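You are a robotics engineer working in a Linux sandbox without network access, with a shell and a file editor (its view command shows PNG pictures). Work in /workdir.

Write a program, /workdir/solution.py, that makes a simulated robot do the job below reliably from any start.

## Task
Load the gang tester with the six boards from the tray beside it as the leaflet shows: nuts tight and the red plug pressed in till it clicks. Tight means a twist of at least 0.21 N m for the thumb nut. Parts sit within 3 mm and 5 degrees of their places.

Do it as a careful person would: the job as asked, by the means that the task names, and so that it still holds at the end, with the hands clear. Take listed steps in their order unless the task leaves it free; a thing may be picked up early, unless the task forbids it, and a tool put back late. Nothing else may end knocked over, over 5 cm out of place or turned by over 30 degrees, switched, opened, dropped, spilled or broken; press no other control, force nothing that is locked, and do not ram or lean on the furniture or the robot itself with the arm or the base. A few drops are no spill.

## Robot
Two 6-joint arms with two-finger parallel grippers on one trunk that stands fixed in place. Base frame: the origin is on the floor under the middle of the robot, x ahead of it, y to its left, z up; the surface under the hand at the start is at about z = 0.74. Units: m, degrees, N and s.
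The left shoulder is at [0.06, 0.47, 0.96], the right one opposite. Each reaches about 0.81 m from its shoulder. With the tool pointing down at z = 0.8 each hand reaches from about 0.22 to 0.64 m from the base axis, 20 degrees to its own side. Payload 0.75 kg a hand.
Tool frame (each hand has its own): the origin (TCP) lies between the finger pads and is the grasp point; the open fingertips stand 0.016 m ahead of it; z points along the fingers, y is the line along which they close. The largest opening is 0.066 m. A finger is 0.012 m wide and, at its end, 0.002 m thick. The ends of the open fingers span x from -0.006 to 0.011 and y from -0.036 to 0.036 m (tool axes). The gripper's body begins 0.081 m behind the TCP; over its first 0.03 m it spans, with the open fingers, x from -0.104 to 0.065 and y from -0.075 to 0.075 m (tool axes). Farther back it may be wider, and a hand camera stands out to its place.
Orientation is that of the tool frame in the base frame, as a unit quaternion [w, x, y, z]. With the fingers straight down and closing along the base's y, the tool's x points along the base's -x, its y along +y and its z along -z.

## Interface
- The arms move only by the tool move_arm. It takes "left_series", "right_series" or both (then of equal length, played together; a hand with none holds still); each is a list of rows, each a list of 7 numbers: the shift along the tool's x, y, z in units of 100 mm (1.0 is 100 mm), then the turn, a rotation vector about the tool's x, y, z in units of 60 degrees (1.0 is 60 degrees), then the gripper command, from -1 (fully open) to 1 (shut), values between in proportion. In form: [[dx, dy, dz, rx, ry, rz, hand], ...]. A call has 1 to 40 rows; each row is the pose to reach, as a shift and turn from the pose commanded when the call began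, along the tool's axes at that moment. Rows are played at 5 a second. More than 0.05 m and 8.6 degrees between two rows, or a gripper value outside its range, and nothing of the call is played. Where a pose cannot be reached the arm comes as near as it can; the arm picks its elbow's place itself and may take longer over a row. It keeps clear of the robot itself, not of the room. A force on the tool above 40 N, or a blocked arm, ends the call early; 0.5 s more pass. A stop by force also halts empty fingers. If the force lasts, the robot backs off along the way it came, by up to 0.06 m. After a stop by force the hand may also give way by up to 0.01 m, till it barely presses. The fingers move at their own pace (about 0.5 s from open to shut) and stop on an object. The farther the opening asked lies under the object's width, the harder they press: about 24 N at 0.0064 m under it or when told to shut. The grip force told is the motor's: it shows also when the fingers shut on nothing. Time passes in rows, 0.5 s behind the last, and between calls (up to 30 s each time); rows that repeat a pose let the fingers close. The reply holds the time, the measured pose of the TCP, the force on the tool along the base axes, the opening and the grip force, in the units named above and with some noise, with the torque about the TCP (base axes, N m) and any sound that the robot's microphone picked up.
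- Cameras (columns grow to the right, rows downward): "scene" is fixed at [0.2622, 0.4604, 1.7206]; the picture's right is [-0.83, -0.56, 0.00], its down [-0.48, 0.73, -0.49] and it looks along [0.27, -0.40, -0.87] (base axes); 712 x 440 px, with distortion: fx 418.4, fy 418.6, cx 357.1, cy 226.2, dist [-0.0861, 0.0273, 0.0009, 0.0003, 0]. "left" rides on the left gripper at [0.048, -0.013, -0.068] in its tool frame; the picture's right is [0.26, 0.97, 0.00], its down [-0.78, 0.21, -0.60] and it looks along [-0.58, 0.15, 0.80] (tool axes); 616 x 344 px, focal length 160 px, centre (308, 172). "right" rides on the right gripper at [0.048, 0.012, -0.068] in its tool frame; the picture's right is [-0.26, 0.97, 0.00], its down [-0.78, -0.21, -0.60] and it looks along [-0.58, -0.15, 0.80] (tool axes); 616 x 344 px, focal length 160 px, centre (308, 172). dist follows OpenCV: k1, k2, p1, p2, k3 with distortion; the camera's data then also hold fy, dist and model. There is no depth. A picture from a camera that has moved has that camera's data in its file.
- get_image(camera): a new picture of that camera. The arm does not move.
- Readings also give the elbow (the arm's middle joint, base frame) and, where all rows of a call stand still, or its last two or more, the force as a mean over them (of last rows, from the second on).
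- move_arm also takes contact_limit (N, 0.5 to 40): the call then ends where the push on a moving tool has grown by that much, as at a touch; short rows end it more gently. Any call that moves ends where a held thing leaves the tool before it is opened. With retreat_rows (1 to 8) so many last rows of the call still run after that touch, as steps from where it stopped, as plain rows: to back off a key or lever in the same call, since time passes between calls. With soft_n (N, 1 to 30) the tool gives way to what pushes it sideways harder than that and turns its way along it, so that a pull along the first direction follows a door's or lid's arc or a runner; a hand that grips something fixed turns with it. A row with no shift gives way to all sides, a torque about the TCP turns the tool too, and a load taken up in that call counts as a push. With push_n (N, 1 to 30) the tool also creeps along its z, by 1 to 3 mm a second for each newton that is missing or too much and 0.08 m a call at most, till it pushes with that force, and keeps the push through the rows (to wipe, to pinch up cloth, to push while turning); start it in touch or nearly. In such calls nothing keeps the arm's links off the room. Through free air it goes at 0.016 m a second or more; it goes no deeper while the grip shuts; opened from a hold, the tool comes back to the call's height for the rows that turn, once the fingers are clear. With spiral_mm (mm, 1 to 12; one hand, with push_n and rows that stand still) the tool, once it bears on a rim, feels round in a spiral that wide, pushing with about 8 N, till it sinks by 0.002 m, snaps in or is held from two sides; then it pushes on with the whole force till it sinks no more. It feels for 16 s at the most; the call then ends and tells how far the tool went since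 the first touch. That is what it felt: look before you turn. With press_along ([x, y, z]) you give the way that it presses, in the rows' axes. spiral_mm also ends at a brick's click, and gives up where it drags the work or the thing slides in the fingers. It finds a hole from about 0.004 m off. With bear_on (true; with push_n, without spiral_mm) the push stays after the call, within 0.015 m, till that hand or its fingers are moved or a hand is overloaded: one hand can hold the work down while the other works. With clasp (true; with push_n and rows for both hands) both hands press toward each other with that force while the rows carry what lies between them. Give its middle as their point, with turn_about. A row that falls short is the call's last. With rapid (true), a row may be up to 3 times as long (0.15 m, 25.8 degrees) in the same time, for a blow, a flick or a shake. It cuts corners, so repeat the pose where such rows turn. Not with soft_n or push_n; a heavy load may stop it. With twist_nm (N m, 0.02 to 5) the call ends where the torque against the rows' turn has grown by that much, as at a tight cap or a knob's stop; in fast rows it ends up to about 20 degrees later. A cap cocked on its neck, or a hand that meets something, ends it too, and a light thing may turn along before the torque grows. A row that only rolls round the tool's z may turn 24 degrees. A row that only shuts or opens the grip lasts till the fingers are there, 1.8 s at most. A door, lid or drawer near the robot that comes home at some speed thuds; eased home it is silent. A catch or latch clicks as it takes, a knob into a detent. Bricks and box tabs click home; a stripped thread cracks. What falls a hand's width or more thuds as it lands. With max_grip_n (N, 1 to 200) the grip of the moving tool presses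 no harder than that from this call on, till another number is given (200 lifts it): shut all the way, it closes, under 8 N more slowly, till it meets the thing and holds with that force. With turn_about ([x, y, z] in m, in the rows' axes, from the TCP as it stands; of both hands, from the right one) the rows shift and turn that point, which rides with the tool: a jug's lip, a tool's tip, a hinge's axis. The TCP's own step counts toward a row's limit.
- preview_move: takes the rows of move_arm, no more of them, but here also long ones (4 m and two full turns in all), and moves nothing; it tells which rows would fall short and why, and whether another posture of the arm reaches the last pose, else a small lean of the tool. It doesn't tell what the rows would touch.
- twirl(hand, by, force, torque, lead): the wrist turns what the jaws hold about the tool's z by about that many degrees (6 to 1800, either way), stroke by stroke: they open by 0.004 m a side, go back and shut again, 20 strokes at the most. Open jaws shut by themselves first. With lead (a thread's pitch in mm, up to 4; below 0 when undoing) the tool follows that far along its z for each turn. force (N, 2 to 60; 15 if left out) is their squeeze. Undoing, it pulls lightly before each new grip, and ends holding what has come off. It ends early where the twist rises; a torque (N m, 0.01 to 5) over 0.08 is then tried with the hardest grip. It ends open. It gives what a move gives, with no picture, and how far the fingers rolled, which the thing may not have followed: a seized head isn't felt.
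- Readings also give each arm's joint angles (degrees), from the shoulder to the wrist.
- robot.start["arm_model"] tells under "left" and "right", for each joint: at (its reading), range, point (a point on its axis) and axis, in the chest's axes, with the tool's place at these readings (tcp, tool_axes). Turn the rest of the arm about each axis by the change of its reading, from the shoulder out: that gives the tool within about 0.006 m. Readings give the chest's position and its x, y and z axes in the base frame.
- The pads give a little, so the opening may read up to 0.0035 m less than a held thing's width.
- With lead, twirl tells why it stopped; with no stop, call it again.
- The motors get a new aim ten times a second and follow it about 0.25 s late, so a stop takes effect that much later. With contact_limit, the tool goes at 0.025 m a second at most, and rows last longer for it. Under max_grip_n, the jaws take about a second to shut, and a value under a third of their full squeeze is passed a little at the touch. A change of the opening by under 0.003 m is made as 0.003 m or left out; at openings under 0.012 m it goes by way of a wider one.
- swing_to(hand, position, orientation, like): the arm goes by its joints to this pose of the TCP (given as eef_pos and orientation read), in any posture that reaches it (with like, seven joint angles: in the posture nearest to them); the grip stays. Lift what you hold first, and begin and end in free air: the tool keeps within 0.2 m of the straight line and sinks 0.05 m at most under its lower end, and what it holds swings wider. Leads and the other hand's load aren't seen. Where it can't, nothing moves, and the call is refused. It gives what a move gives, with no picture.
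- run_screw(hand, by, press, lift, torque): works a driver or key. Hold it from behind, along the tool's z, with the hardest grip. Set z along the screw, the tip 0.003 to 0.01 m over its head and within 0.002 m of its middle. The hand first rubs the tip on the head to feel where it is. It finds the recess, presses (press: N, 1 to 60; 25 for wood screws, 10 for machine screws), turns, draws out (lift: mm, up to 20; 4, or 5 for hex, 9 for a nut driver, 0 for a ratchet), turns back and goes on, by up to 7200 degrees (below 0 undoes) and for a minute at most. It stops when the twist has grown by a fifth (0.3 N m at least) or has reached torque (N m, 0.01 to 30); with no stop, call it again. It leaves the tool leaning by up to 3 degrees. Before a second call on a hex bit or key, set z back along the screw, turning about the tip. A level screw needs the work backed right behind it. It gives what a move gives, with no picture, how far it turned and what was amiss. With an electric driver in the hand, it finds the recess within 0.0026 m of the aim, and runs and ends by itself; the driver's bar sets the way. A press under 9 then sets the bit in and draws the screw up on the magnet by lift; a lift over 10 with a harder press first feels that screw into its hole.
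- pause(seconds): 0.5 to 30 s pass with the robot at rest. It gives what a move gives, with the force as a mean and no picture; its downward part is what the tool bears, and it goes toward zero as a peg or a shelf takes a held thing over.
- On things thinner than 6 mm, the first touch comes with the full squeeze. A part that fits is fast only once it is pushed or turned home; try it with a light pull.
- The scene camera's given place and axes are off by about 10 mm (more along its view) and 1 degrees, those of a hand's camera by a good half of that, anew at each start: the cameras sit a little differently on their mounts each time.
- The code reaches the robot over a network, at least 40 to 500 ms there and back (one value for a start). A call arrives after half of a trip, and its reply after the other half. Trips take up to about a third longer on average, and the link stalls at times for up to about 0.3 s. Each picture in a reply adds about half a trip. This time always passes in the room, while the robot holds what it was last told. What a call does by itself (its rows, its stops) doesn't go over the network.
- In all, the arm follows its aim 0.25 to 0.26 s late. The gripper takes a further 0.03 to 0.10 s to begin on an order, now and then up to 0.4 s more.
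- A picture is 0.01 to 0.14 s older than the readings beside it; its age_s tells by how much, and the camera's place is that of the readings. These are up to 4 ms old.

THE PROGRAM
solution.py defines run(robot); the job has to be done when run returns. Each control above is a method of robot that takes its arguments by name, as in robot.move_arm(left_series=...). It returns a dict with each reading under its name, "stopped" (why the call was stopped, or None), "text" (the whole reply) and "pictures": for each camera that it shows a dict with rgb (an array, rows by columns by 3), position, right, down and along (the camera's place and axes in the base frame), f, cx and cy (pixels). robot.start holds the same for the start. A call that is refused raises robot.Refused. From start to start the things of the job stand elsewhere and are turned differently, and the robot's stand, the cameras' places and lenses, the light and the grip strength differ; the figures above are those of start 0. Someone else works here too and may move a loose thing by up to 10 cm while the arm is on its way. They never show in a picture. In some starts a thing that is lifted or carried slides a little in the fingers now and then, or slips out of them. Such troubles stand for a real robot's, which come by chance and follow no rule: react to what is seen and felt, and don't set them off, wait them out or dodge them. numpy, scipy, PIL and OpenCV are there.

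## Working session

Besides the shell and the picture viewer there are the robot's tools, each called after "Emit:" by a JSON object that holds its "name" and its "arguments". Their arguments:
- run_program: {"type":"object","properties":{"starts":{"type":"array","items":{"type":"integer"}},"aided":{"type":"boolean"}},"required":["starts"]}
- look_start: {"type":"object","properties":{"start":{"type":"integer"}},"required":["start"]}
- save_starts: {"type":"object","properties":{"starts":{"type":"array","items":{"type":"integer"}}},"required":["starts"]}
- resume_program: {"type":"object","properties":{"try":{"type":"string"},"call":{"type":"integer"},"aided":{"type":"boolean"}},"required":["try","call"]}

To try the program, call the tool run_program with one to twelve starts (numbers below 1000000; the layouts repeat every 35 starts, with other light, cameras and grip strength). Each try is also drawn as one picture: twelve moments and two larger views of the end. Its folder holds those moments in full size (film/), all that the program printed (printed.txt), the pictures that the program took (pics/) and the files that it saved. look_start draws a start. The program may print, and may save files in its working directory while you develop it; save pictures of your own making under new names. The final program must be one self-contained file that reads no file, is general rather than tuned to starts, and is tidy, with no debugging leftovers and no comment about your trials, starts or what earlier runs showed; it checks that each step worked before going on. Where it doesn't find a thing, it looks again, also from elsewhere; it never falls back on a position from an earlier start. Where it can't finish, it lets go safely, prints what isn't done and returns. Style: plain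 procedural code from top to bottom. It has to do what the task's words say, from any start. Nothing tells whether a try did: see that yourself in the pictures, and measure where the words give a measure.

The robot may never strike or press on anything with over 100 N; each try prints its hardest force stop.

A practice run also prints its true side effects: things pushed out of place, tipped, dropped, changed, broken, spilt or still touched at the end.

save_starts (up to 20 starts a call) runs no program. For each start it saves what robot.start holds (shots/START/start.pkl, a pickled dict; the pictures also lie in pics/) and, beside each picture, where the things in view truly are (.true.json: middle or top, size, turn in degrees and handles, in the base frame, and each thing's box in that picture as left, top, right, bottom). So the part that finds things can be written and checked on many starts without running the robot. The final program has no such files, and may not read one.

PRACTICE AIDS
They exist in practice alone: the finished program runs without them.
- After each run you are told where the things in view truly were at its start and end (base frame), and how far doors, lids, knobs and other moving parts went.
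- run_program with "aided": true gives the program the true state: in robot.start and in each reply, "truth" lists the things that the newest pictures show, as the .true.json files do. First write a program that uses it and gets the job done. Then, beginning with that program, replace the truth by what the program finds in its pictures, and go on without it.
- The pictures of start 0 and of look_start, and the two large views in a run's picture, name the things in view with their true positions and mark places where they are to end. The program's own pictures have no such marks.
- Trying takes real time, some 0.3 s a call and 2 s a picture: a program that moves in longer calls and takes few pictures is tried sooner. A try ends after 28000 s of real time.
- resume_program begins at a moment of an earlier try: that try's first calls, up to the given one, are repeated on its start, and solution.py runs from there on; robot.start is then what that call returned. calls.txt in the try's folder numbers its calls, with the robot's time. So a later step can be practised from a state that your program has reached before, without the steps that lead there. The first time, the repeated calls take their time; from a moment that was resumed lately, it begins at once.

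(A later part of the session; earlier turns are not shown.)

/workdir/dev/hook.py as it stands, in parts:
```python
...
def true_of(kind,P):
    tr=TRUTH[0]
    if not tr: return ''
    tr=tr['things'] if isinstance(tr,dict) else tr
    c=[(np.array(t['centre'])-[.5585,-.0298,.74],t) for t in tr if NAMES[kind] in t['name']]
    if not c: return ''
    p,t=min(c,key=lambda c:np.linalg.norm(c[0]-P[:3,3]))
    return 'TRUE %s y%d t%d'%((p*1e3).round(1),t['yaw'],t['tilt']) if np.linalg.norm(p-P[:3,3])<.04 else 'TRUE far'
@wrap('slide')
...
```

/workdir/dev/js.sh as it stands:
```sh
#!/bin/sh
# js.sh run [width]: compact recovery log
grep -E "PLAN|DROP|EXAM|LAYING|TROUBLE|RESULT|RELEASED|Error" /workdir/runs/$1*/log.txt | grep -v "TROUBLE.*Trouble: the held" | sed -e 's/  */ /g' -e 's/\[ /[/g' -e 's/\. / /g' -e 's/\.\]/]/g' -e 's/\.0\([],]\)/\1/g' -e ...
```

Emit:
{"name": "run_program", "arguments": {"starts": [18,19,20,21,22,23,24,37], "aided": true}}

```text
start 18: the program ran to its end; ended at 1869 s after 1028 calls; force stops 0; side effects: none; picture: runs/035_start18/film.png
truly, at the start (base frame, m): untested board middle [0.51, 0.349, 0.777], turned -88.0 degrees; probe head middle [0.373, -0.271, 0.751], turned -60.0 degrees; untested board middle [0.512, 0.276, 0.777], turned -88.0 degrees; probe head middle [0.457, -0.321, 0.751], turned -91.0 degrees; untested board middle [0.514, 0.202, 0.777], turned -88.0 degrees; probe head middle [0.424, -0.42, 0.751], turned -78.0 degrees; untested board middle [0.406, 0.347, 0.777], turned -88.0 degrees; probe head middle [0.536, -0.268, 0.751], turned -98.0 degrees; untested board middle [0.408, 0.273, 0.777], turned -88.0 degrees; probe head middle [0.582, -0.358, 0.751], turned -95.0 degrees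; untested board middle [0.41, 0.199, 0.777], turned -88.0 degrees; probe head middle [0.504, -0.436, 0.751], turned -64.0 degrees; clamp bar middle [0.653, -0.267, 0.746], turned -100.0 degrees; clamp bar middle [0.752, -0.323, 0.746], turned -90.0 degrees; clamp bar middle [0.691, -0.378, 0.746], turned -85.0 degrees; thumb nut middle [0.609, -0.442, 0.747], turned -95.0 degrees
truly, at the end (base frame, m): untested board middle [0.623, 0.053, 0.797], turned -90.0 degrees; probe head middle [0.525, -0.112, 0.809], turned 90.0 degrees; untested board middle [0.492, -0.03, 0.797], turned 90.0 degrees; probe head middle [0.591, 0.052, 0.809], turned -90.0 degrees; untested board middle [0.491, -0.113, 0.797], turned 90.0 degrees; probe head middle [0.591, -0.112, 0.809], turned -90.0 degrees; untested board middle [0.624, -0.112, 0.797], turned -90.0 degrees; probe head middle [0.525, 0.052, 0.809], turned 90.0 degrees; untested board middle [0.624, -0.03, 0.797], turned -90.0 degrees; probe head middle [0.591, -0.03, 0.809], turned -90.0 degrees; untested board middle [0.492, 0.053, 0.797], turned 90.0 degrees; probe head middle [0.525, -0.03, 0.809], turned 90.0 degrees; clamp bar middle [0.559, -0.111, 0.822], turned 90.0 degrees; clamp bar middle [0.558, -0.029, 0.822], turned -90.0 degrees; clamp bar middle [0.559, 0.051, 0.822], turned -90.0 degrees; thumb nut middle [0.558, 0.052, 0.843], turned 141.0 degrees
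a board is not where it was
the held thing left the tool
the held thing left the tool
the held thing left the tool
the held thing left the tool
the held thing left the tool
the held thing left the tool
the held thing left the tool
the held thing left the tool
done: boards, heads and bars seated, nuts tight, plug clicked in

start 19: the program ran to its end; ended at 1980 s after 1053 calls; force stops 0; side effects: none; picture: runs/035_start19/film.png
truly, at the start (base frame, m): untested board middle [0.608, 0.343, 0.777], turned -106.0 degrees; probe head middle [0.375, -0.172, 0.751], turned -86.0 degrees; untested board middle [0.588, 0.272, 0.777], turned -106.0 degrees; probe head middle [0.464, -0.295, 0.751], turned -75.0 degrees; untested board middle [0.568, 0.201, 0.777], turned -106.0 degrees; probe head middle [0.411, -0.444, 0.751], turned -69.0 degrees; untested board middle [0.509, 0.371, 0.777], turned -106.0 degrees; probe head middle [0.548, -0.266, 0.751], turned -88.0 degrees; untested board middle [0.488, 0.301, 0.777], turned -106.0 degrees; probe head middle [0.564, -0.335, 0.751], turned -64.0 degrees; untested board middle [0.468, 0.23, 0.777], turned -106.0 degrees; probe head middle [0.526, -0.417, 0.751], turned -65.0 degrees; clamp bar middle [0.64, -0.25, 0.746], turned -94.0 degrees; clamp bar middle [0.683, -0.331, 0.746], turned -90.0 degrees; clamp bar middle [0.692, -0.38, 0.746], turned -102.0 degrees; thumb nut middle [0.632, -0.439, 0.747], turned -94.0 degrees
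truly, at the end (base frame, m): untested board middle [0.625, -0.113, 0.797], turned -90.0 degrees; probe head middle [0.525, 0.052, 0.809], turned 90.0 degrees; untested board middle [0.491, -0.031, 0.797], turned 90.0 degrees; probe head middle [0.526, -0.03, 0.809], turned 90.0 degrees; untested board middle [0.493, -0.112, 0.797], turned 90.0 degrees; probe head middle [0.591, -0.112, 0.809], turned -90.0 degrees; untested board middle [0.493, 0.051, 0.797], turned 90.0 degrees; probe head middle [0.591, -0.03, 0.809], turned -90.0 degrees; untested board middle [0.624, -0.029, 0.797], turned -90.0 degrees; probe head middle [0.526, -0.112, 0.809], turned 90.0 degrees; untested board middle [0.624, 0.052, 0.797], turned -90.0 degrees; probe head middle [0.591, 0.052, 0.809], turned -89.0 degrees; clamp bar middle [0.558, -0.112, 0.822], turned -90.0 degrees; clamp bar middle [0.559, -0.03, 0.822], turned -89.0 degrees; clamp bar middle [0.559, 0.052, 0.822], turned 90.0 degrees; thumb nut middle [0.613, -0.07, 0.8], turned 66.0 degrees
the held thing left the tool
the held thing left the tool
the held thing left the tool
the held thing left the tool
no nut could be seated
not done: the nut at x = 0.000, y = -0.082 of the tester
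not done: the plug at x = -0.060, y = -0.149 of the tester

start 20: the program ran to its end; ended at 2822 s after 1301 calls; force stops 0; side effects: none; picture: runs/035_start20/film.png
truly, at the start (base frame, m): untested board middle [0.528, 0.347, 0.777], turned -77.0 degrees; probe head middle [0.374, -0.249, 0.751], turned -47.0 degrees; untested board middle [0.545, 0.276, 0.777], turned -77.0 degrees; probe head middle [0.457, -0.294, 0.751], turned -113.0 degrees; untested board middle [0.562, 0.204, 0.777], turned -77.0 degrees; probe head middle [0.384, -0.447, 0.751], turned -93.0 degrees; untested board middle [0.427, 0.324, 0.777], turned -77.0 degrees; probe head middle [0.549, -0.261, 0.751], turned -94.0 degrees; untested board middle [0.444, 0.252, 0.777], turned -77.0 degrees; probe head middle [0.535, -0.343, 0.751], turned -83.0 degrees; untested board middle [0.461, 0.18, 0.777], turned -77.0 degrees; probe head middle [0.55, -0.43, 0.751], turned -106.0 degrees; clamp bar middle [0.654, -0.257, 0.746], turned -93.0 degrees; clamp bar middle [0.728, -0.322, 0.746], turned -83.0 degrees; clamp bar middle [0.658, -0.374, 0.746], turned -83.0 degrees; thumb nut middle [0.633, -0.441, 0.747], turned -101.0 degrees
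truly, at the end (base frame, m): untested board middle [0.492, 0.052, 0.797], turned 90.0 degrees; probe head middle [0.591, -0.112, 0.809], turned -90.0 degrees; untested board middle [0.624, -0.031, 0.797], turned -90.0 degrees; probe head middle [0.591, 0.052, 0.809], turned -90.0 degrees; untested board middle [0.491, -0.113, 0.797], turned 90.0 degrees; probe head middle [0.525, 0.052, 0.809], turned 90.0 degrees; untested board middle [0.624, 0.053, 0.797], turned -90.0 degrees; probe head middle [0.542, -0.147, 0.809], turned 140.0 degrees; untested board middle [0.492, -0.031, 0.797], turned 90.0 degrees; probe head middle [0.525, -0.03, 0.809], turned 89.0 degrees; untested board middle [0.624, -0.112, 0.797], turned -90.0 degrees; probe head middle [0.591, -0.031, 0.809], turned -91.0 degrees; clamp bar middle [0.559, 0.051, 0.822], turned 90.0 degrees; clamp bar middle [0.558, -0.03, 0.822], turned -91.0 degrees; clamp bar middle [0.558, -0.111, 0.822], turned -90.0 degrees; thumb nut middle [0.623, 0.012, 0.801], turned 169.0 degrees
a head is not where it was
the held thing left the tool
a bar has moved
a bar is not where it was
the held thing left the tool
the held thing left the tool
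the held thing left the tool
no nut could be seated
not done: the nut at x = 0.000, y = -0.082 of the tester
not done: the plug at x = -0.060, y = -0.149 of the tester

start 21: the program ran to its end; ended at 1930 s after 1007 calls; force stops 0; side effects: none; picture: runs/035_start21/film.png
truly, at the start (base frame, m): untested board middle [0.493, 0.362, 0.777], turned -73.0 degrees; probe head middle [0.357, -0.241, 0.751], turned -78.0 degrees; untested board middle [0.515, 0.292, 0.777], turned -73.0 degrees; probe head middle [0.472, -0.297, 0.751], turned -113.0 degrees; untested board middle [0.537, 0.221, 0.777], turned -73.0 degrees; probe head middle [0.383, -0.406, 0.751], turned -63.0 degrees; untested board middle [0.394, 0.332, 0.777], turned -73.0 degrees; probe head middle [0.547, -0.275, 0.751], turned -92.0 degrees; untested board middle [0.416, 0.261, 0.777], turned -73.0 degrees; probe head middle [0.567, -0.353, 0.751], turned -97.0 degrees; untested board middle [0.437, 0.191, 0.777], turned -73.0 degrees; probe head middle [0.495, -0.384, 0.751], turned -90.0 degrees; clamp bar middle [0.643, -0.247, 0.746], turned -84.0 degrees; clamp bar middle [0.661, -0.32, 0.746], turned -93.0 degrees; clamp bar middle [0.717, -0.364, 0.746], turned -91.0 degrees; thumb nut middle [0.621, -0.437, 0.747], turned -100.0 degrees
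truly, at the end (base frame, m): untested board middle [0.492, 0.052, 0.797], turned 90.0 degrees; probe head middle [0.591, -0.112, 0.809], turned -90.0 degrees; untested board middle [0.624, -0.03, 0.797], turned -90.0 degrees; probe head middle [0.591, -0.03, 0.809], turned -90.0 degrees; untested board middle [0.624, 0.052, 0.797], turned -90.0 degrees; probe head middle [0.525, -0.112, 0.809], turned 90.0 degrees; untested board middle [0.624, -0.113, 0.797], turned -90.0 degrees; probe head middle [0.591, 0.052, 0.809], turned -90.0 degrees; untested board middle [0.492, -0.03, 0.797], turned 90.0 degrees; probe head middle [0.525, 0.052, 0.809], turned 90.0 degrees; untested board middle [0.491, -0.112, 0.797], turned 90.0 degrees; probe head middle [0.525, -0.03, 0.809], turned 90.0 degrees; clamp bar middle [0.558, -0.112, 0.822], turned -90.0 degrees; clamp bar middle [0.559, -0.031, 0.822], turned -90.0 degrees; clamp bar middle [0.558, 0.052, 0.822], turned 90.0 degrees; thumb nut middle [0.558, 0.052, 0.843], turned -55.0 degrees
the held thing left the tool
the held thing left the tool
the held thing left the tool
the held thing left the tool
no nut could be seated
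not done: the nut at x = 0.000, y = -0.082 of the tester
not done: the plug at x = -0.060, y = -0.149 of the tester

start 22: the program ran to its end; ended at 2240 s after 1104 calls; force stops 0; side effects: none; picture: runs/035_start22/film.png
truly, at the start (base frame, m): untested board middle [0.531, 0.393, 0.777], turned -89.0 degrees; probe head middle [0.382, -0.191, 0.751], turned -96.0 degrees; untested board middle [0.532, 0.319, 0.777], turned -89.0 degrees; probe head middle [0.461, -0.264, 0.751], turned -113.0 degrees; untested board middle [0.534, 0.245, 0.777], turned -89.0 degrees; probe head middle [0.433, -0.349, 0.751], turned -121.0 degrees; untested board middle [0.427, 0.391, 0.777], turned -89.0 degrees; probe head middle [0.538, -0.254, 0.751], turned -87.0 degrees; untested board middle [0.428, 0.317, 0.777], turned -89.0 degrees; probe head middle [0.559, -0.32, 0.751], turned -89.0 degrees; untested board middle [0.43, 0.244, 0.777], turned -89.0 degrees; probe head middle [0.551, -0.415, 0.751], turned -114.0 degrees; clamp bar middle [0.644, -0.255, 0.746], turned -82.0 degrees; clamp bar middle [0.655, -0.319, 0.746], turned -105.0 degrees; clamp bar middle [0.685, -0.383, 0.746], turned -81.0 degrees; thumb nut middle [0.635, -0.466, 0.747], turned -84.0 degrees
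truly, at the end (base frame, m): untested board middle [0.491, 0.053, 0.797], turned 90.0 degrees; probe head middle [0.591, 0.052, 0.809], turned -90.0 degrees; untested board middle [0.493, -0.03, 0.797], turned 89.0 degrees; probe head middle [0.525, -0.112, 0.809], turned 90.0 degrees; untested board middle [0.625, -0.113, 0.797], turned -90.0 degrees; probe head middle [0.591, -0.029, 0.809], turned -89.0 degrees; untested board middle [0.491, -0.113, 0.797], turned 90.0 degrees; probe head middle [0.591, -0.111, 0.809], turned -88.0 degrees; untested board middle [0.625, -0.03, 0.797], turned -90.0 degrees; probe head middle [0.526, 0.052, 0.809], turned 90.0 degrees; untested board middle [0.623, 0.053, 0.797], turned -90.0 degrees; probe head middle [0.525, -0.03, 0.809], turned 91.0 degrees; clamp bar middle [0.559, 0.052, 0.822], turned -90.0 degrees; clamp bar middle [0.558, -0.029, 0.822], turned -90.0 degrees; clamp bar middle [0.559, -0.111, 0.822], turned 91.0 degrees; thumb nut middle [0.705, 0.008, 0.747], turned -25.0 degrees
stopped in row 11 (left hand): the held thing left the tool; the commanded pose is now the measured one
stopped in row 9 (right hand): the held thing left the tool; the commanded pose is now the measured one
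the held thing left the tool
the held thing left the tool
the held thing left the tool
stopped in row 5 (left hand): the held thing left the tool; the commanded pose is now the measured one
the held thing left the tool
no nut could be seated
not done: the nut at x = 0.000, y = -0.082 of the tester
not done: the plug at x = -0.060, y = -0.149 of the tester

start 23: the program ran to its end; ended at 1903 s after 934 calls; force stops 0; side effects: none; picture: runs/035_start23/film.png
truly, at the start (base frame, m): untested board middle [0.514, 0.339, 0.777], turned -81.0 degrees; probe head middle [0.388, -0.272, 0.751], turned -77.0 degrees; untested board middle [0.525, 0.266, 0.777], turned -81.0 degrees; probe head middle [0.345, -0.347, 0.751], turned -64.0 degrees; untested board middle [0.536, 0.193, 0.777], turned -81.0 degrees; probe head middle [0.443, -0.354, 0.751], turned -109.0 degrees; untested board middle [0.411, 0.323, 0.777], turned -81.0 degrees; probe head middle [0.52, -0.259, 0.751], turned -79.0 degrees; untested board middle [0.422, 0.25, 0.777], turned -81.0 degrees; probe head middle [0.641, -0.354, 0.751], turned -83.0 degrees; untested board middle [0.434, 0.178, 0.777], turned -81.0 degrees; probe head middle [0.451, -0.426, 0.751], turned -92.0 degrees; clamp bar middle [0.723, -0.229, 0.746], turned -62.0 degrees; clamp bar middle [0.672, -0.293, 0.746], turned -91.0 degrees; clamp bar middle [0.743, -0.367, 0.746], turned -113.0 degrees; thumb nut middle [0.552, -0.359, 0.747], turned -106.0 degrees
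truly, at the end (base frame, m): untested board middle [0.492, 0.052, 0.797], turned 91.0 degrees; probe head middle [0.526, -0.03, 0.809], turned 90.0 degrees; untested board middle [0.491, -0.03, 0.797], turned 90.0 degrees; probe head middle [0.526, 0.052, 0.809], turned 90.0 degrees; untested board middle [0.625, 0.052, 0.797], turned -89.0 degrees; probe head middle [0.591, -0.03, 0.809], turned -90.0 degrees; untested board middle [0.623, -0.113, 0.797], turned -90.0 degrees; probe head middle [0.591, -0.111, 0.809], turned -89.0 degrees; untested board middle [0.624, -0.03, 0.797], turned -90.0 degrees; probe head middle [0.525, -0.112, 0.809], turned 90.0 degrees; untested board middle [0.493, -0.112, 0.797], turned 90.0 degrees; probe head middle [0.591, 0.052, 0.809], turned -90.0 degrees; clamp bar middle [0.559, -0.111, 0.822], turned 90.0 degrees; clamp bar middle [0.559, -0.029, 0.822], turned -90.0 degrees; clamp bar middle [0.558, 0.052, 0.822], turned 90.0 degrees; thumb nut middle [0.558, -0.112, 0.843], turned 70.0 degrees
the held thing left the tool
the held thing left the tool
the held thing left the tool
the held thing left the tool
the held thing left the tool
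the held thing left the tool
done: boards, heads and bars seated, nuts tight, plug clicked in

start 24: the program ran to its end; ended at 2355 s after 1246 calls; force stops 0; side effects: none; picture: runs/035_start24/film.png
truly, at the start (base frame, m): untested board middle [0.618, 0.401, 0.777], turned -89.0 degrees; probe head middle [0.399, -0.243, 0.751], turned -74.0 degrees; untested board middle [0.619, 0.327, 0.777], turned -89.0 degrees; probe head middle [0.434, -0.358, 0.751], turned -104.0 degrees; untested board middle [0.619, 0.253, 0.777], turned -89.0 degrees; probe head middle [0.372, -0.441, 0.751], turned -83.0 degrees; untested board middle [0.514, 0.4, 0.777], turned -89.0 degrees; probe head middle [0.512, -0.257, 0.751], turned -79.0 degrees; untested board middle [0.515, 0.326, 0.777], turned -89.0 degrees; probe head middle [0.565, -0.322, 0.751], turned -91.0 degrees; untested board middle [0.515, 0.252, 0.777], turned -89.0 degrees; probe head middle [0.533, -0.411, 0.751], turned -94.0 degrees; clamp bar middle [0.658, -0.254, 0.746], turned -100.0 degrees; clamp bar middle [0.669, -0.309, 0.746], turned -92.0 degrees; clamp bar middle [0.668, -0.366, 0.746], turned -86.0 degrees; thumb nut middle [0.632, -0.445, 0.747], turned -81.0 degrees
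truly, at the end (base frame, m): untested board middle [0.492, 0.052, 0.797], turned 90.0 degrees; probe head middle [0.526, 0.052, 0.809], turned 90.0 degrees; untested board middle [0.492, -0.029, 0.797], turned 90.0 degrees; probe head middle [0.591, -0.03, 0.809], turned -90.0 degrees; untested board middle [0.493, -0.113, 0.797], turned 90.0 degrees; probe head middle [0.591, 0.052, 0.809], turned -90.0 degrees; untested board middle [0.624, 0.052, 0.797], turned -90.0 degrees; probe head middle [0.525, -0.112, 0.809], turned 90.0 degrees; untested board middle [0.624, -0.03, 0.797], turned -90.0 degrees; probe head middle [0.591, -0.112, 0.809], turned -90.0 degrees; untested board middle [0.623, -0.113, 0.797], turned -90.0 degrees; probe head middle [0.525, -0.03, 0.809], turned 90.0 degrees; clamp bar middle [0.559, -0.112, 0.822], turned 90.0 degrees; clamp bar middle [0.559, 0.051, 0.822], turned 90.0 degrees; clamp bar middle [0.558, -0.03, 0.822], turned -90.0 degrees; thumb nut middle [0.558, -0.03, 0.843], turned 26.0 degrees
stopped in row 3 (left hand): the held thing left the tool; the commanded pose is now the measured one
a head has moved
the held thing left the tool
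stopped in row 4 (left hand): the held thing left the tool; the commanded pose is now the measured one
the held thing left the tool
the held thing left the tool
no nut could be seated
not done: the nut at x = 0.000, y = -0.082 of the tester
not done: the plug at x = -0.060, y = -0.149 of the tester

start 37: the program ran to its end; ended at 2917 s after 1388 calls; force stops 4, the hardest at 55 N; side effects: none; picture: runs/035_start37/film.png
truly, at the start (base frame, m): untested board middle [0.487, 0.367, 0.777], turned -79.0 degrees; probe head middle [0.405, -0.249, 0.751], turned -87.0 degrees; untested board middle [0.502, 0.295, 0.777], turned -79.0 degrees; probe head middle [0.368, -0.319, 0.751], turned -91.0 degrees; untested board middle [0.516, 0.223, 0.777], turned -79.0 degrees; probe head middle [0.47, -0.399, 0.751], turned -87.0 degrees; untested board middle [0.385, 0.347, 0.777], turned -79.0 degrees; probe head middle [0.527, -0.266, 0.751], turned -100.0 degrees; untested board middle [0.4, 0.275, 0.777], turned -79.0 degrees; probe head middle [0.55, -0.344, 0.751], turned -86.0 degrees; untested board middle [0.414, 0.203, 0.777], turned -79.0 degrees; probe head middle [0.542, -0.413, 0.751], turned -93.0 degrees; clamp bar middle [0.694, -0.263, 0.746], turned -106.0 degrees; clamp bar middle [0.665, -0.324, 0.746], turned -98.0 degrees; clamp bar middle [0.697, -0.378, 0.746], turned -97.0 degrees; thumb nut middle [0.611, -0.395, 0.747], turned -97.0 degrees
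truly, at the end (base frame, m): untested board middle [0.491, 0.052, 0.797], turned 90.0 degrees; probe head middle [0.591, -0.029, 0.809], turned -88.0 degrees; untested board middle [0.492, -0.03, 0.797], turned 90.0 degrees; probe head middle [0.526, -0.03, 0.809], turned 90.0 degrees; untested board middle [0.491, -0.113, 0.797], turned 90.0 degrees; probe head middle [0.525, -0.112, 0.809], turned 90.0 degrees; untested board middle [0.624, -0.113, 0.797], turned -90.0 degrees; probe head middle [0.591, 0.052, 0.809], turned -89.0 degrees; untested board middle [0.623, -0.029, 0.797], turned -90.0 degrees; probe head middle [0.525, 0.051, 0.809], turned 90.0 degrees; untested board middle [0.624, 0.052, 0.797], turned -90.0 degrees; probe head middle [0.591, -0.112, 0.809], turned -90.0 degrees; clamp bar middle [0.558, 0.051, 0.822], turned 91.0 degrees; clamp bar middle [0.559, -0.111, 0.822], turned -90.0 degrees; clamp bar middle [0.559, -0.029, 0.822], turned -88.0 degrees; thumb nut middle [0.558, -0.03, 0.843], turned -76.0 degrees
a board is not where it was
the held thing left the tool
the held thing left the tool
the held thing left the tool
the held thing left the tool
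the held thing left the tool
the fingers missed a nut
stopped in row 3 (right hand): the force on the tool passed its limit at 55 N (the readings are from after the stop); the commanded pose is now the measured one
stopped in row 4 (right hand): the force on the tool passed its limit at 40 N (the readings are from after the stop); the commanded pose is now the measured one
stopped in row 3 (right hand): the force on the tool passed its limit at 40 N (the readings are from after the stop); the commanded pose is now the measured one
stopped in row 3 (right hand): the force on the tool passed its limit at 44 N (the readings are from after the stop); the commanded pose is now the measured one
no nut could be seated
not done: the nut at x = 0.000, y = -0.082 of the tester
not done: the plug at x = -0.060, y = -0.149 of the tester
```

```bash
cd /workdir; for s in 18 19 20 21 ; do echo "== $s"; dev/js.sh 035_start$s 118 | awk '/PLAN bar/{f=1} f' | grep -v -E "RELEASED|RESULT installed|LAYING" | sed -e 's/array//' -e 's/apart \[[^]]*\]//' -e 's/TRUE far//' | cut -c1-105; done
```

```text
== 18
881 PLAN bar r c3.1 p36 flip from [96 -237 -1 -10] to [0 0 76 0]
899 DROP 1 bar at [28 -44 133] tilt 0
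926 EXAM v147 bar [84 -136 49]  [70. -135. 52] tilt 0 0.96 0.82 TRUE [70.5 -135.2 52 ] y-95 t0
926 PLAN bar DRAG r c1.6 from [70 -135 46] by [-60 -104 0]
955 RESULT drag
974 EXAM v153 bar [10 -238 47]  [45. -200. 14] tilt 89 0.96 0.92 TRUE [44.5 -200.2 12 ] y8 t90
974 PLAN bar DRAG r c0.8 from [44 -206 14] by [-10 -39 0]
992 RESULT drag
1014 EXAM v159 bar [34 -244 15]  [45. -204. 7] tilt 0 0.91 0.91 TRUE [44.5 -204.2 6 ] y75 t180
1014 PLAN bar r c3.1 p-39 from [195 -293 -0 -180] to [0 0 76 180]
1051 PLAN bar r c4.4 p-9 flip from [135 -349 -2 -175] to [-210 -50 0 90]
1078 DROP 1 bar at [-210 -50 65] tilt 0
1080 PLAN bar r c3.4 p-6 from [-165 -69 0 97] to [-250 110 0 -60]
1117 PLAN bar l c2.6 p-30 from [-249 110 1 -60] to [0 82 76 180]
1159 PLAN bar DRAG r c0.7 from [45 -204 1] by [-13 -48 0]
1195 RESULT drag
1214 EXAM v191 bar [31 -252 0]  [33. -240. 7] tilt 1 0.99 0.86 TRUE [31.5 -241.2 6 ] y77 t180
1214 PLAN bar r c2.0 p-15 from [33 -240 1 167] to [0 -82 76 180]
1239 DROP 1 bar at [-3 -81 129] tilt 0
1259 EXAM v198 bar [33 -147 49]  [21. -145. 52] tilt 1 0.85 0.88 TRUE [20.5 -145.2 52 ] y77 t180
1259 PLAN bar r c3.1 p-12 from [21 -145 46 167] to [0 -82 76 180]
1293 PLAN nut r c2.0 p-27 from [59 -487 -0 77] to [0 0 96 -160]
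1314 DROP 1 nut at [43 -96 127] tilt 5
1342 EXAM v213 nut [19 -241 -1]  [18. -242. 7] tilt 1 0.93 0.61 
1342 PLAN nut r c2.1 p27 flip from [107 -409 -0 -12] to [0 0 96 20]
1374 PLAN nut r c2.6 p42 flip from [51 -412 -0 71] to [0 82 96 60]
1400 DROP 1 nut at [75 -123 133] tilt 8
1420 EXAM v227 nut [21 -343 -0]  [21. -335. 13] tilt 90 0.85 0.56 TRUE [21.5 -335.2 14 ] y-168 t9
1420 PLAN nut RIGHT r c7.2 from [20 -328 13] tilt 90 hand 46 camup 0.7 w28
1474 EXAM v237 nut [-209 32 -1]  [-209. 32. 8] tilt 2 0.98 0.21 TRUE [-209.5 32.8 7 ] y58 t0
1474 PLAN nut l c2.2 p24 flip from [-209 32 0 -140] to [0 82 96 -60]
1515 PLAN nut r c1.6 p-12 from [17 -242 -1 -96] to [0 -82 96 -120]
1551 DROP 1 nut at [-3 -80 132] tilt 0
1569 EXAM v251 nut [14 -25 58]  None 
1596 EXAM v255 nut [7 56 55]  None 
1639 EXAM v259 nut [19 -233 -1]  [19. -233. 8] tilt 1 0.96 0.60 
1639 PLAN nut r c1.4 p-12 from [18 -233 0 82] to [0 -82 96 -120]
1674 PLAN plug r c0.9 p0 flip from [-57 -503 -1 155] to [-60 -149 46 0]
1694 DROP 1 plug at [-29 -257 86] tilt 0
1719 EXAM v273 plug [-23 -307 4]  [-22. -305. 18] tilt 3 0.93 0.94
1719 PLAN plug r c0.9 p0 flip from [-21 -304 1 -83] to [-60 -149 46 0]
1744 DROP 2 plug at [-60 -150 86] tilt 0
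1771 EXAM v280 plug [-51 -210 -8]  [-53. -207. 11] tilt 90 0.69 0.80
1771 PLAN plug RIGHT r c6.4 from [-55 -190 11] tilt 90 hand 48 camup 0.7 w30
1826 EXAM v290 plug [-208 31 3]  [-206. 34. 23] tilt 2 0.68 0.75
1826 PLAN plug r c0.9 p0 flip from [-205 33 6 -178] to [-60 -149 46 0]
1860 RESULT press True snap F [0.5 0.7 13.9]
== 19
846 PLAN bar r c3.1 p-33 from [125 -301 -1 180] to [0 0 76 180]
878 PLAN bar r c2.9 p-15 from [133 -350 -1 168] to [-210 30 0 -90]
906 DROP 1 bar at [-133 -4 135] tilt 15
933 EXAM v147 bar [-185 -95 4]  [-191. -122. 7] tilt 1 1.00 0.98 TRUE [-191.5 -121.2 6 ] y157 t18
933 PLAN bar r c2.3 p3 flip from [-191 -122 1 -113] to [-210 30 0 90]
969 PLAN bar l c2.8 p-30 from [-210 31 -0 90] to [0 82 76 180]
1031 PLAN bar r c2.8 p12 flip from [82 -220 -1 -4] to [0 -82 76 0]
1056 DROP 1 bar at [-4 -79 136] tilt 0
1083 EXAM v170 bar [43 -160 48]  [46. -160. 51] tilt 0 0.93 0.79 TRUE [45.5 -160.2 52 ] y-78 t0
1083 PLAN bar r c2.7 p-24 from [46 -160 45 -168] to [0 -82 76 180]
1121 PLAN nut r c2.2 p27 flip from [123 -426 -1 27] to [0 0 96 20]
1154 DROP 1 nut at [64 -103 130] tilt 37
1182 EXAM v185 nut [73 -146 48]  [72. -145. 54] tilt 2 0.90 0.58 
1182 PLAN nut r c2.2 p-30 from [72 -145 46 -165] to [0 0 96 -160]
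1219 PLAN nut r c2.5 p-45 from [74 -410 0 115] to [0 82 96 -120]
1244 DROP 1 nut at [28 21 155] tilt 29
1290 EXAM v203 nut [51 -30 58]  None TRUE [54.5 -40.2 60 ] y66 t54
1314 EXAM v207 nut [4 -22 54]  None 
1358 EXAM v211 nut [6 -61 56]  None 
1397 PLAN nut r c2.7 p42 flip from [49 -467 -0 -20] to [0 82 96 60]
1477 EXAM v230 nut [53 -30 57]  None TRUE [54.5 -40.2 60 ] y66 t54
1516 EXAM v234 nut [-120 -620 -1]  None 
1551 EXAM v238 nut [-14 -53 53]  None 
1583 EXAM v243 nut [3 24 55]  None 
1622 EXAM v248 nut [4 104 55]  None 
1622 PLAN nut None
1646 EXAM v253 nut [6 25 57]  None 
1703 EXAM v263 nut [4 58 52]  None 
1729 EXAM v268 nut [52 -31 56]  None TRUE [54.5 -40.2 60 ] y66 t54
1729 PLAN nut None
1743 EXAM v272 nut [53 -30 56]  None TRUE [54.5 -40.2 60 ] y66 t54
1755 EXAM v275 nut [29 -40 51]  None TRUE [54.5 -40.2 60 ] y66 t54
1788 EXAM v281 nut [4 62 54]  None 
1831 EXAM v287 nut [5 -61 56]  None 
1870 PLAN nut None
1888 EXAM v296 nut [8 26 55]  None 
1938 EXAM v305 nut [26 -45 51]  None TRUE [54.5 -40.2 60 ] y66 t54
1965 EXAM v310 nut [53 -28 57]  None TRUE [54.5 -40.2 60 ] y66 t54
1975 PLAN nut None
== 20
930 PLAN bar r c3.3 p33 flip from [95 -227 -0 -3] to [0 0 76 0]
952 DROP 1 bar at [-2 1 132] tilt 0
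975 EXAM v138 bar [24 -43 50]  [14. -42. 62] tilt 90 0.68 0.65 TRUE [20.5 -41.2 58 ] y148 t90
975 PLAN bar DRAG r c1.5 from [15 -48 62] by [-20 0 0]
1001 RESULT drag
1025 EXAM v144 bar [-2 -47 62]  [7. -42. 60] tilt 90 0.74 0.70 TRUE [8.5 -42.2 58 ] y-88 t90
1025 PLAN bar DRAG r c1.6 from [7 -48 60] by [-20 0 0]
1054 RESULT drag
1074 EXAM v150 bar [-15 -48 60]  [-7. -42. 60] tilt 91 0.79 0.67 TRUE [-7.5 -42.2 58 ] y86 t90
1074 PLAN bar DRAG r c1.8 from [-7 -36 60] by [-20 0 0]
1095 RESULT drag
1113 EXAM v156 bar [-33 -36 61]  [-24. -42. 60] tilt 88 0.81 0.78 TRUE [-20.5 -42.2 58 ] y88 t90
1113 PLAN bar DRAG r c0.8 from [-24 -48 60] by [-20 0 0]
1136 RESULT drag
1160 EXAM v162 bar [-42 -48 63]  [-32. -42. 61] tilt 89 0.80 0.87 TRUE [-32.5 -42.2 58 ] y-170 t9
1160 PLAN bar DRAG r c0.8 from [-32 -48 61] by [-20 0 0]
1183 RESULT drag
1208 EXAM v168 bar [-52 -47 62]  [-47. -42. 59] tilt 90 0.87 0.74 TRUE [-47.5 -42.2 58 ] y93 t90
1208 PLAN bar DRAG r c0.8 from [-47 -48 59] by [-20 0 0]
1231 RESULT drag
1256 EXAM v174 bar [-67 -48 60]  [-62. -42. 59] tilt 90 0.81 0.70 TRUE [-62.5 -42.2 58 ] y88 t90
1256 PLAN bar DRAG r c0.8 from [-62 -36 59] by [-120 0 0]
1284 RESULT drag
1312 EXAM v180 bar [-182 -36 60]  [-157. -41. 38] tilt 90 0.98 0.96 TRUE [-157.5 -41.2 38 ] y0 t
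1312 PLAN bar DRAG r c0.0 from [-157 -47 38] by [-71 -71 0]
1336 RESULT drag
1361 EXAM v186 bar [-227 -118 43]  [-165. -45. 32] tilt 109 0.45 0.77 TRUE [-161.5 -43.2 37 ] y1 
1361 PLAN bar DRAG r c0.0 from [-167 -51 34] by [-64 -64 0]
1368 ! a bar has moved
1398 EXAM v191 bar [-162 -51 43]  [-161. -42. 37] tilt 90 0.93 0.91 TRUE [-161.5 -43.2 37 ] y1 t
1398 PLAN bar DRAG r c0.0 from [-161 -48 37] by [-71 71 0]
1423 RESULT drag
1447 EXAM v197 bar [-231 22 42]  [-168. -42. 32] tilt 33 0.43 0.72 TRUE [-170.5 -39.2 35 ] y2 t90
1447 PLAN bar r c2.4 p33 flip from [-165 -41 27 -168] to [0 0 76 0]
1454 ! a bar is not where it was
1487 EXAM v203 bar [-171 -29 3]  [-170. -39. 35] tilt 89 0.83 0.92 TRUE [-170.5 -39.2 35 ] y2 t90
1487 PLAN bar DRAG r c0.0 from [-170 -33 35] by [-57 57 0]
1508 RESULT drag
1530 EXAM v209 bar [-228 24 40]  [-185. -35. 12] tilt 91 0.97 0.95 TRUE [-185.5 -35.2 12 ] y-178
1530 PLAN bar DRAG r c0.0 from [-185 -41 12] by [-40 69 0]
1552 RESULT drag
1573 EXAM v215 bar [-224 28 13]  [-192. -36. 6] tilt 1 0.99 0.98 TRUE [-192.5 -35.2 6 ] y-87 t0
1573 PLAN bar r c3.9 p-42 from [172 -295 -1 -173] to [0 0 76 180]
1615 PLAN bar r c2.6 p-12 from [-192 -36 -0 -177] to [-210 110 0 -90]
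1642 DROP 1 bar at [-193 60 74] tilt 19
1645 PLAN bar r c2.1 p3 flip from [-185 39 1 170] to [-210 -50 0 90]
1677 PLAN bar l c2.7 p-30 from [-210 -50 0 90] to [0 82 76 180]
1734 PLAN bar r c4.4 p-15 flip from [102 -345 -1 -174] to [0 -82 76 180]
1777 PLAN nut r c1.7 p-27 from [53 -292 1 116] to [0 0 96 -160]
1799 DROP 1 nut at [35 -108 128] tilt 4
1832 EXAM v256 nut [45 -183 2]  [44. -159. 53] tilt 3 0.84 0.29 
1832 PLAN nut r c2.0 p27 flip from [44 -159 46 7] to [0 0 96 20]
1872 PLAN nut r c2.7 p42 flip from [76 -412 -0 36] to [0 82 96 60]
1903 DROP 1 nut at [-0 82 132] tilt 0
1924 EXAM v270 nut [-11 -57 74]  None 
1940 EXAM v273 nut [16 -53 52]  None 
1999 EXAM v280 nut [89 -616 -1]  None 
2059 EXAM v287 nut [-56 -88 77]  None 
2076 PLAN nut r c3.1 p42 flip from [135 -441 -2 25] to [0 82 96 60]
2146 EXAM v301 nut [6 60 55]  None 
2178 EXAM v305 nut [-29 -59 74]  None 
2223 EXAM v312 nut [6 24 56]  None 
2275 EXAM v317 nut [-3 -65 58]  None 
2294 PLAN nut None
2331 EXAM v324 nut [-19 -57 76]  None 
2402 PLAN nut None
2434 EXAM v339 nut [-28 -60 76]  None 
2453 EXAM v343 nut [5 58 53]  None 
2485 EXAM v347 nut [90 -614 -0]  None 
2518 EXAM v352 nut [30 35 55]  [46. 57. 76] tilt 137 0.57 0.28 TRUE [64.5 41.8 61 ] y169 t42
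2518 PLAN nut None
2560 EXAM v357 nut [-19 -56 75]  None 
2616 EXAM v362 nut [-57 -87 76]  None 
2633 EXAM v365 nut [3 18 56]  None 
2668 EXAM v369 nut [23 575 1]  None 
2709 EXAM v373 nut [4 99 55]  None 
2776 EXAM v380 nut [88 -617 -0]  None 
2801 EXAM v383 nut [-5 -139 46]  None 
2817 PLAN nut None
== 21
834 PLAN bar r c3.4 p36 flip from [107 -289 -2 -3] to [0 0 76 0]
866 PLAN bar r c3.0 p33 flip from [159 -333 0 -1] to [-210 -50 0 90]
904 PLAN bar l c2.7 p-30 from [-208 -49 0 90] to [0 82 76 180]
959 PLAN bar r c2.9 p15 flip from [87 -216 -0 6] to [0 -82 76 0]
985 DROP 1 bar at [-3 -82 125] tilt 0
1006 EXAM v161 bar [41 -158 48]  [31. -158. 53] tilt 1 0.96 0.89 TRUE [30.5 -158.2 52 ] y-87 t0
1006 PLAN bar r c2.2 p-15 from [31 -158 47 -177] to [0 -82 76 180]
1040 PLAN nut r c2.3 p27 flip from [127 -386 -2 18] to [0 0 96 20]
1073 DROP 1 nut at [77 -125 131] tilt 46
1091 EXAM v176 nut [-5 -98 57]  None 
1121 EXAM v180 nut [5 58 57]  None 
1161 EXAM v185 nut [161 -275 -3]  [148. -265. 13] tilt 91 0.85 0.44 
1161 PLAN nut RIGHT r c6.6 from [155 -265 13] tilt 91 hand 46 camup 0.7 w28
1226 EXAM v195 nut [-210 34 -1]  [-211. 34. 8] tilt 2 0.93 0.37 
1226 PLAN nut r c1.9 p27 flip from [-211 34 0 76] to [0 0 96 20]
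1274 PLAN nut r c2.9 p45 flip from [62 -408 -1 29] to [0 82 96 60]
1301 DROP 1 nut at [88 -151 134] tilt 2
1330 EXAM v210 nut [99 -245 0]  [99. -245. 8] tilt 1 0.93 0.60 TRUE [97.5 -244.2 7 ] y-87 t0
1330 PLAN nut r c2.6 p-45 from [98 -245 0 -148] to [0 82 96 -120]
1373 PLAN nut r c2.3 p-36 from [196 -424 -0 -161] to [0 -82 96 160]
1400 DROP 1 nut at [35 -116 121] tilt 26
1427 EXAM v226 nut [30 -115 57]  None 
1443 EXAM v229 nut [11 -29 54]  None 
1517 EXAM v238 nut [6 -55 56]  None 
1558 PLAN nut None
1611 EXAM v252 nut [6 61 55]  None 
1650 EXAM v256 nut [23 -129 44]  None 
1678 EXAM v261 nut [28 54 68]  None 
1688 PLAN nut None
1717 EXAM v266 nut [26 -117 54]  None 
1801 EXAM v278 nut [136 579 1]  None 
1813 PLAN nut None
1877 EXAM v290 nut [39 -131 44]  None 
1896 EXAM v294 nut [3 -23 55]  None 
1917 EXAM v298 nut [24 56 72]  None 
1927 PLAN nut None
```

```bash
cd /workdir; ls; wc -l src/*; cat mk.sh; ls dev | head -150; ls -d runs/* 2>/dev/null | tail -5
```

```text
__pycache__
dev
mk.sh
pics
runs
shots
solution.py
src
start0
v
  110 src/p1.py
  176 src/p2.py
  133 src/p3.py
   93 src/p4.py
  158 src/p5.py
  159 src/p5f.py
  141 src/p6.py
  185 src/p7.py
  320 src/p8.py
   70 src/p8n.py
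  113 src/p9.py
 1658 total
#!/bin/sh
# mk.sh [extra files]: build solution.py from src (+ dev extras)
cat /workdir/src/p*.py "$@" > /workdir/solution.py; python -m py_compile /workdir/solution.py
C39.pkl
V1.pkl
ba.py
cal_015_start4_left.pkl
cal_015_start4_right.pkl
cal_017_start13_left.pkl
cal_017_start13_right.pkl
cal_017_start2_left.pkl
cal_017_start2_right.pkl
cal_017_start9_left.pkl
cal_017_start9_right.pkl
cal_025_start0_left.pkl
cal_025_start0_right.pkl
cal_025_start7_left.pkl
cal_025_start7_right.pkl
cal_026_start11_left.pkl
cal_026_start11_right.pkl
cal_026_start16_left.pkl
cal_026_start16_right.pkl
cal_026_start5_left.pkl
cal_026_start5_right.pkl
cal_026_start8_left.pkl
cal_026_start8_right.pkl
cal_029_start9_left.pkl
cal_029_start9_right.pkl
chaos.py
chaos2.py
cols.pkl
core.py
drops.py
ex10.py
ex11.py
ex12.py
ex13.py
ex14.py
ex15.py
ex16.py
ex17.py
ex2.py
ex3.py
ex4.py
ex5.py
ex6.py
ex7.py
ex8.py
ex9.py
ex_base.py
eyes.pkl
fing.pkl
fing.py
geo.py
hook.py
js.sh
kin.py
leaflets.pkl
lib.py
par.py
par2.py
plugviews.pkl
pnp.py
rb.py
refine.py
replay.py
rn.py
rn2.py
rp.py
sheet.py
show.py
sl.sh
src_v1
src_v2
src_v3
src_v4
src_v5
src_v6
src_v7
sub.py
sum.sh
t1.py
t10.py
t100.py
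t101.py
t102.py
t103.py
t11.py
t12.py
t13.py
t14.pkl
t14.py
t15.py
t16.py
t17.py
t18.py
t19.py
t2.py
t20.py
t21.py
t22.py
t23.py
t24.py
t25.py
t26.py
t27.py
t28.py
t28b.py
t29.py
t3.pkl
t3.py
t30.py
t31.py
t32.py
t4.pkl
t4.py
t40.py
t41.py
t42.py
t43.py
t44.py
t45.py
t46.py
t47.py
t48.py
t49.py
t5.pkl
t5.py
t50.py
t51.py
t52.py
t53.py
t54.py
t55.py
t56.py
t57.py
t58.py
t59.py
t6.py
t60.py
t61.py
t62.py
t63.py
t64.py
t65.py
t66.py
t67.py
t68.py
t69.py
t7.py
t70.py
t71.py
t72.py
runs/035_start21
runs/035_start22
runs/035_start23
runs/035_start24
runs/035_start37
```

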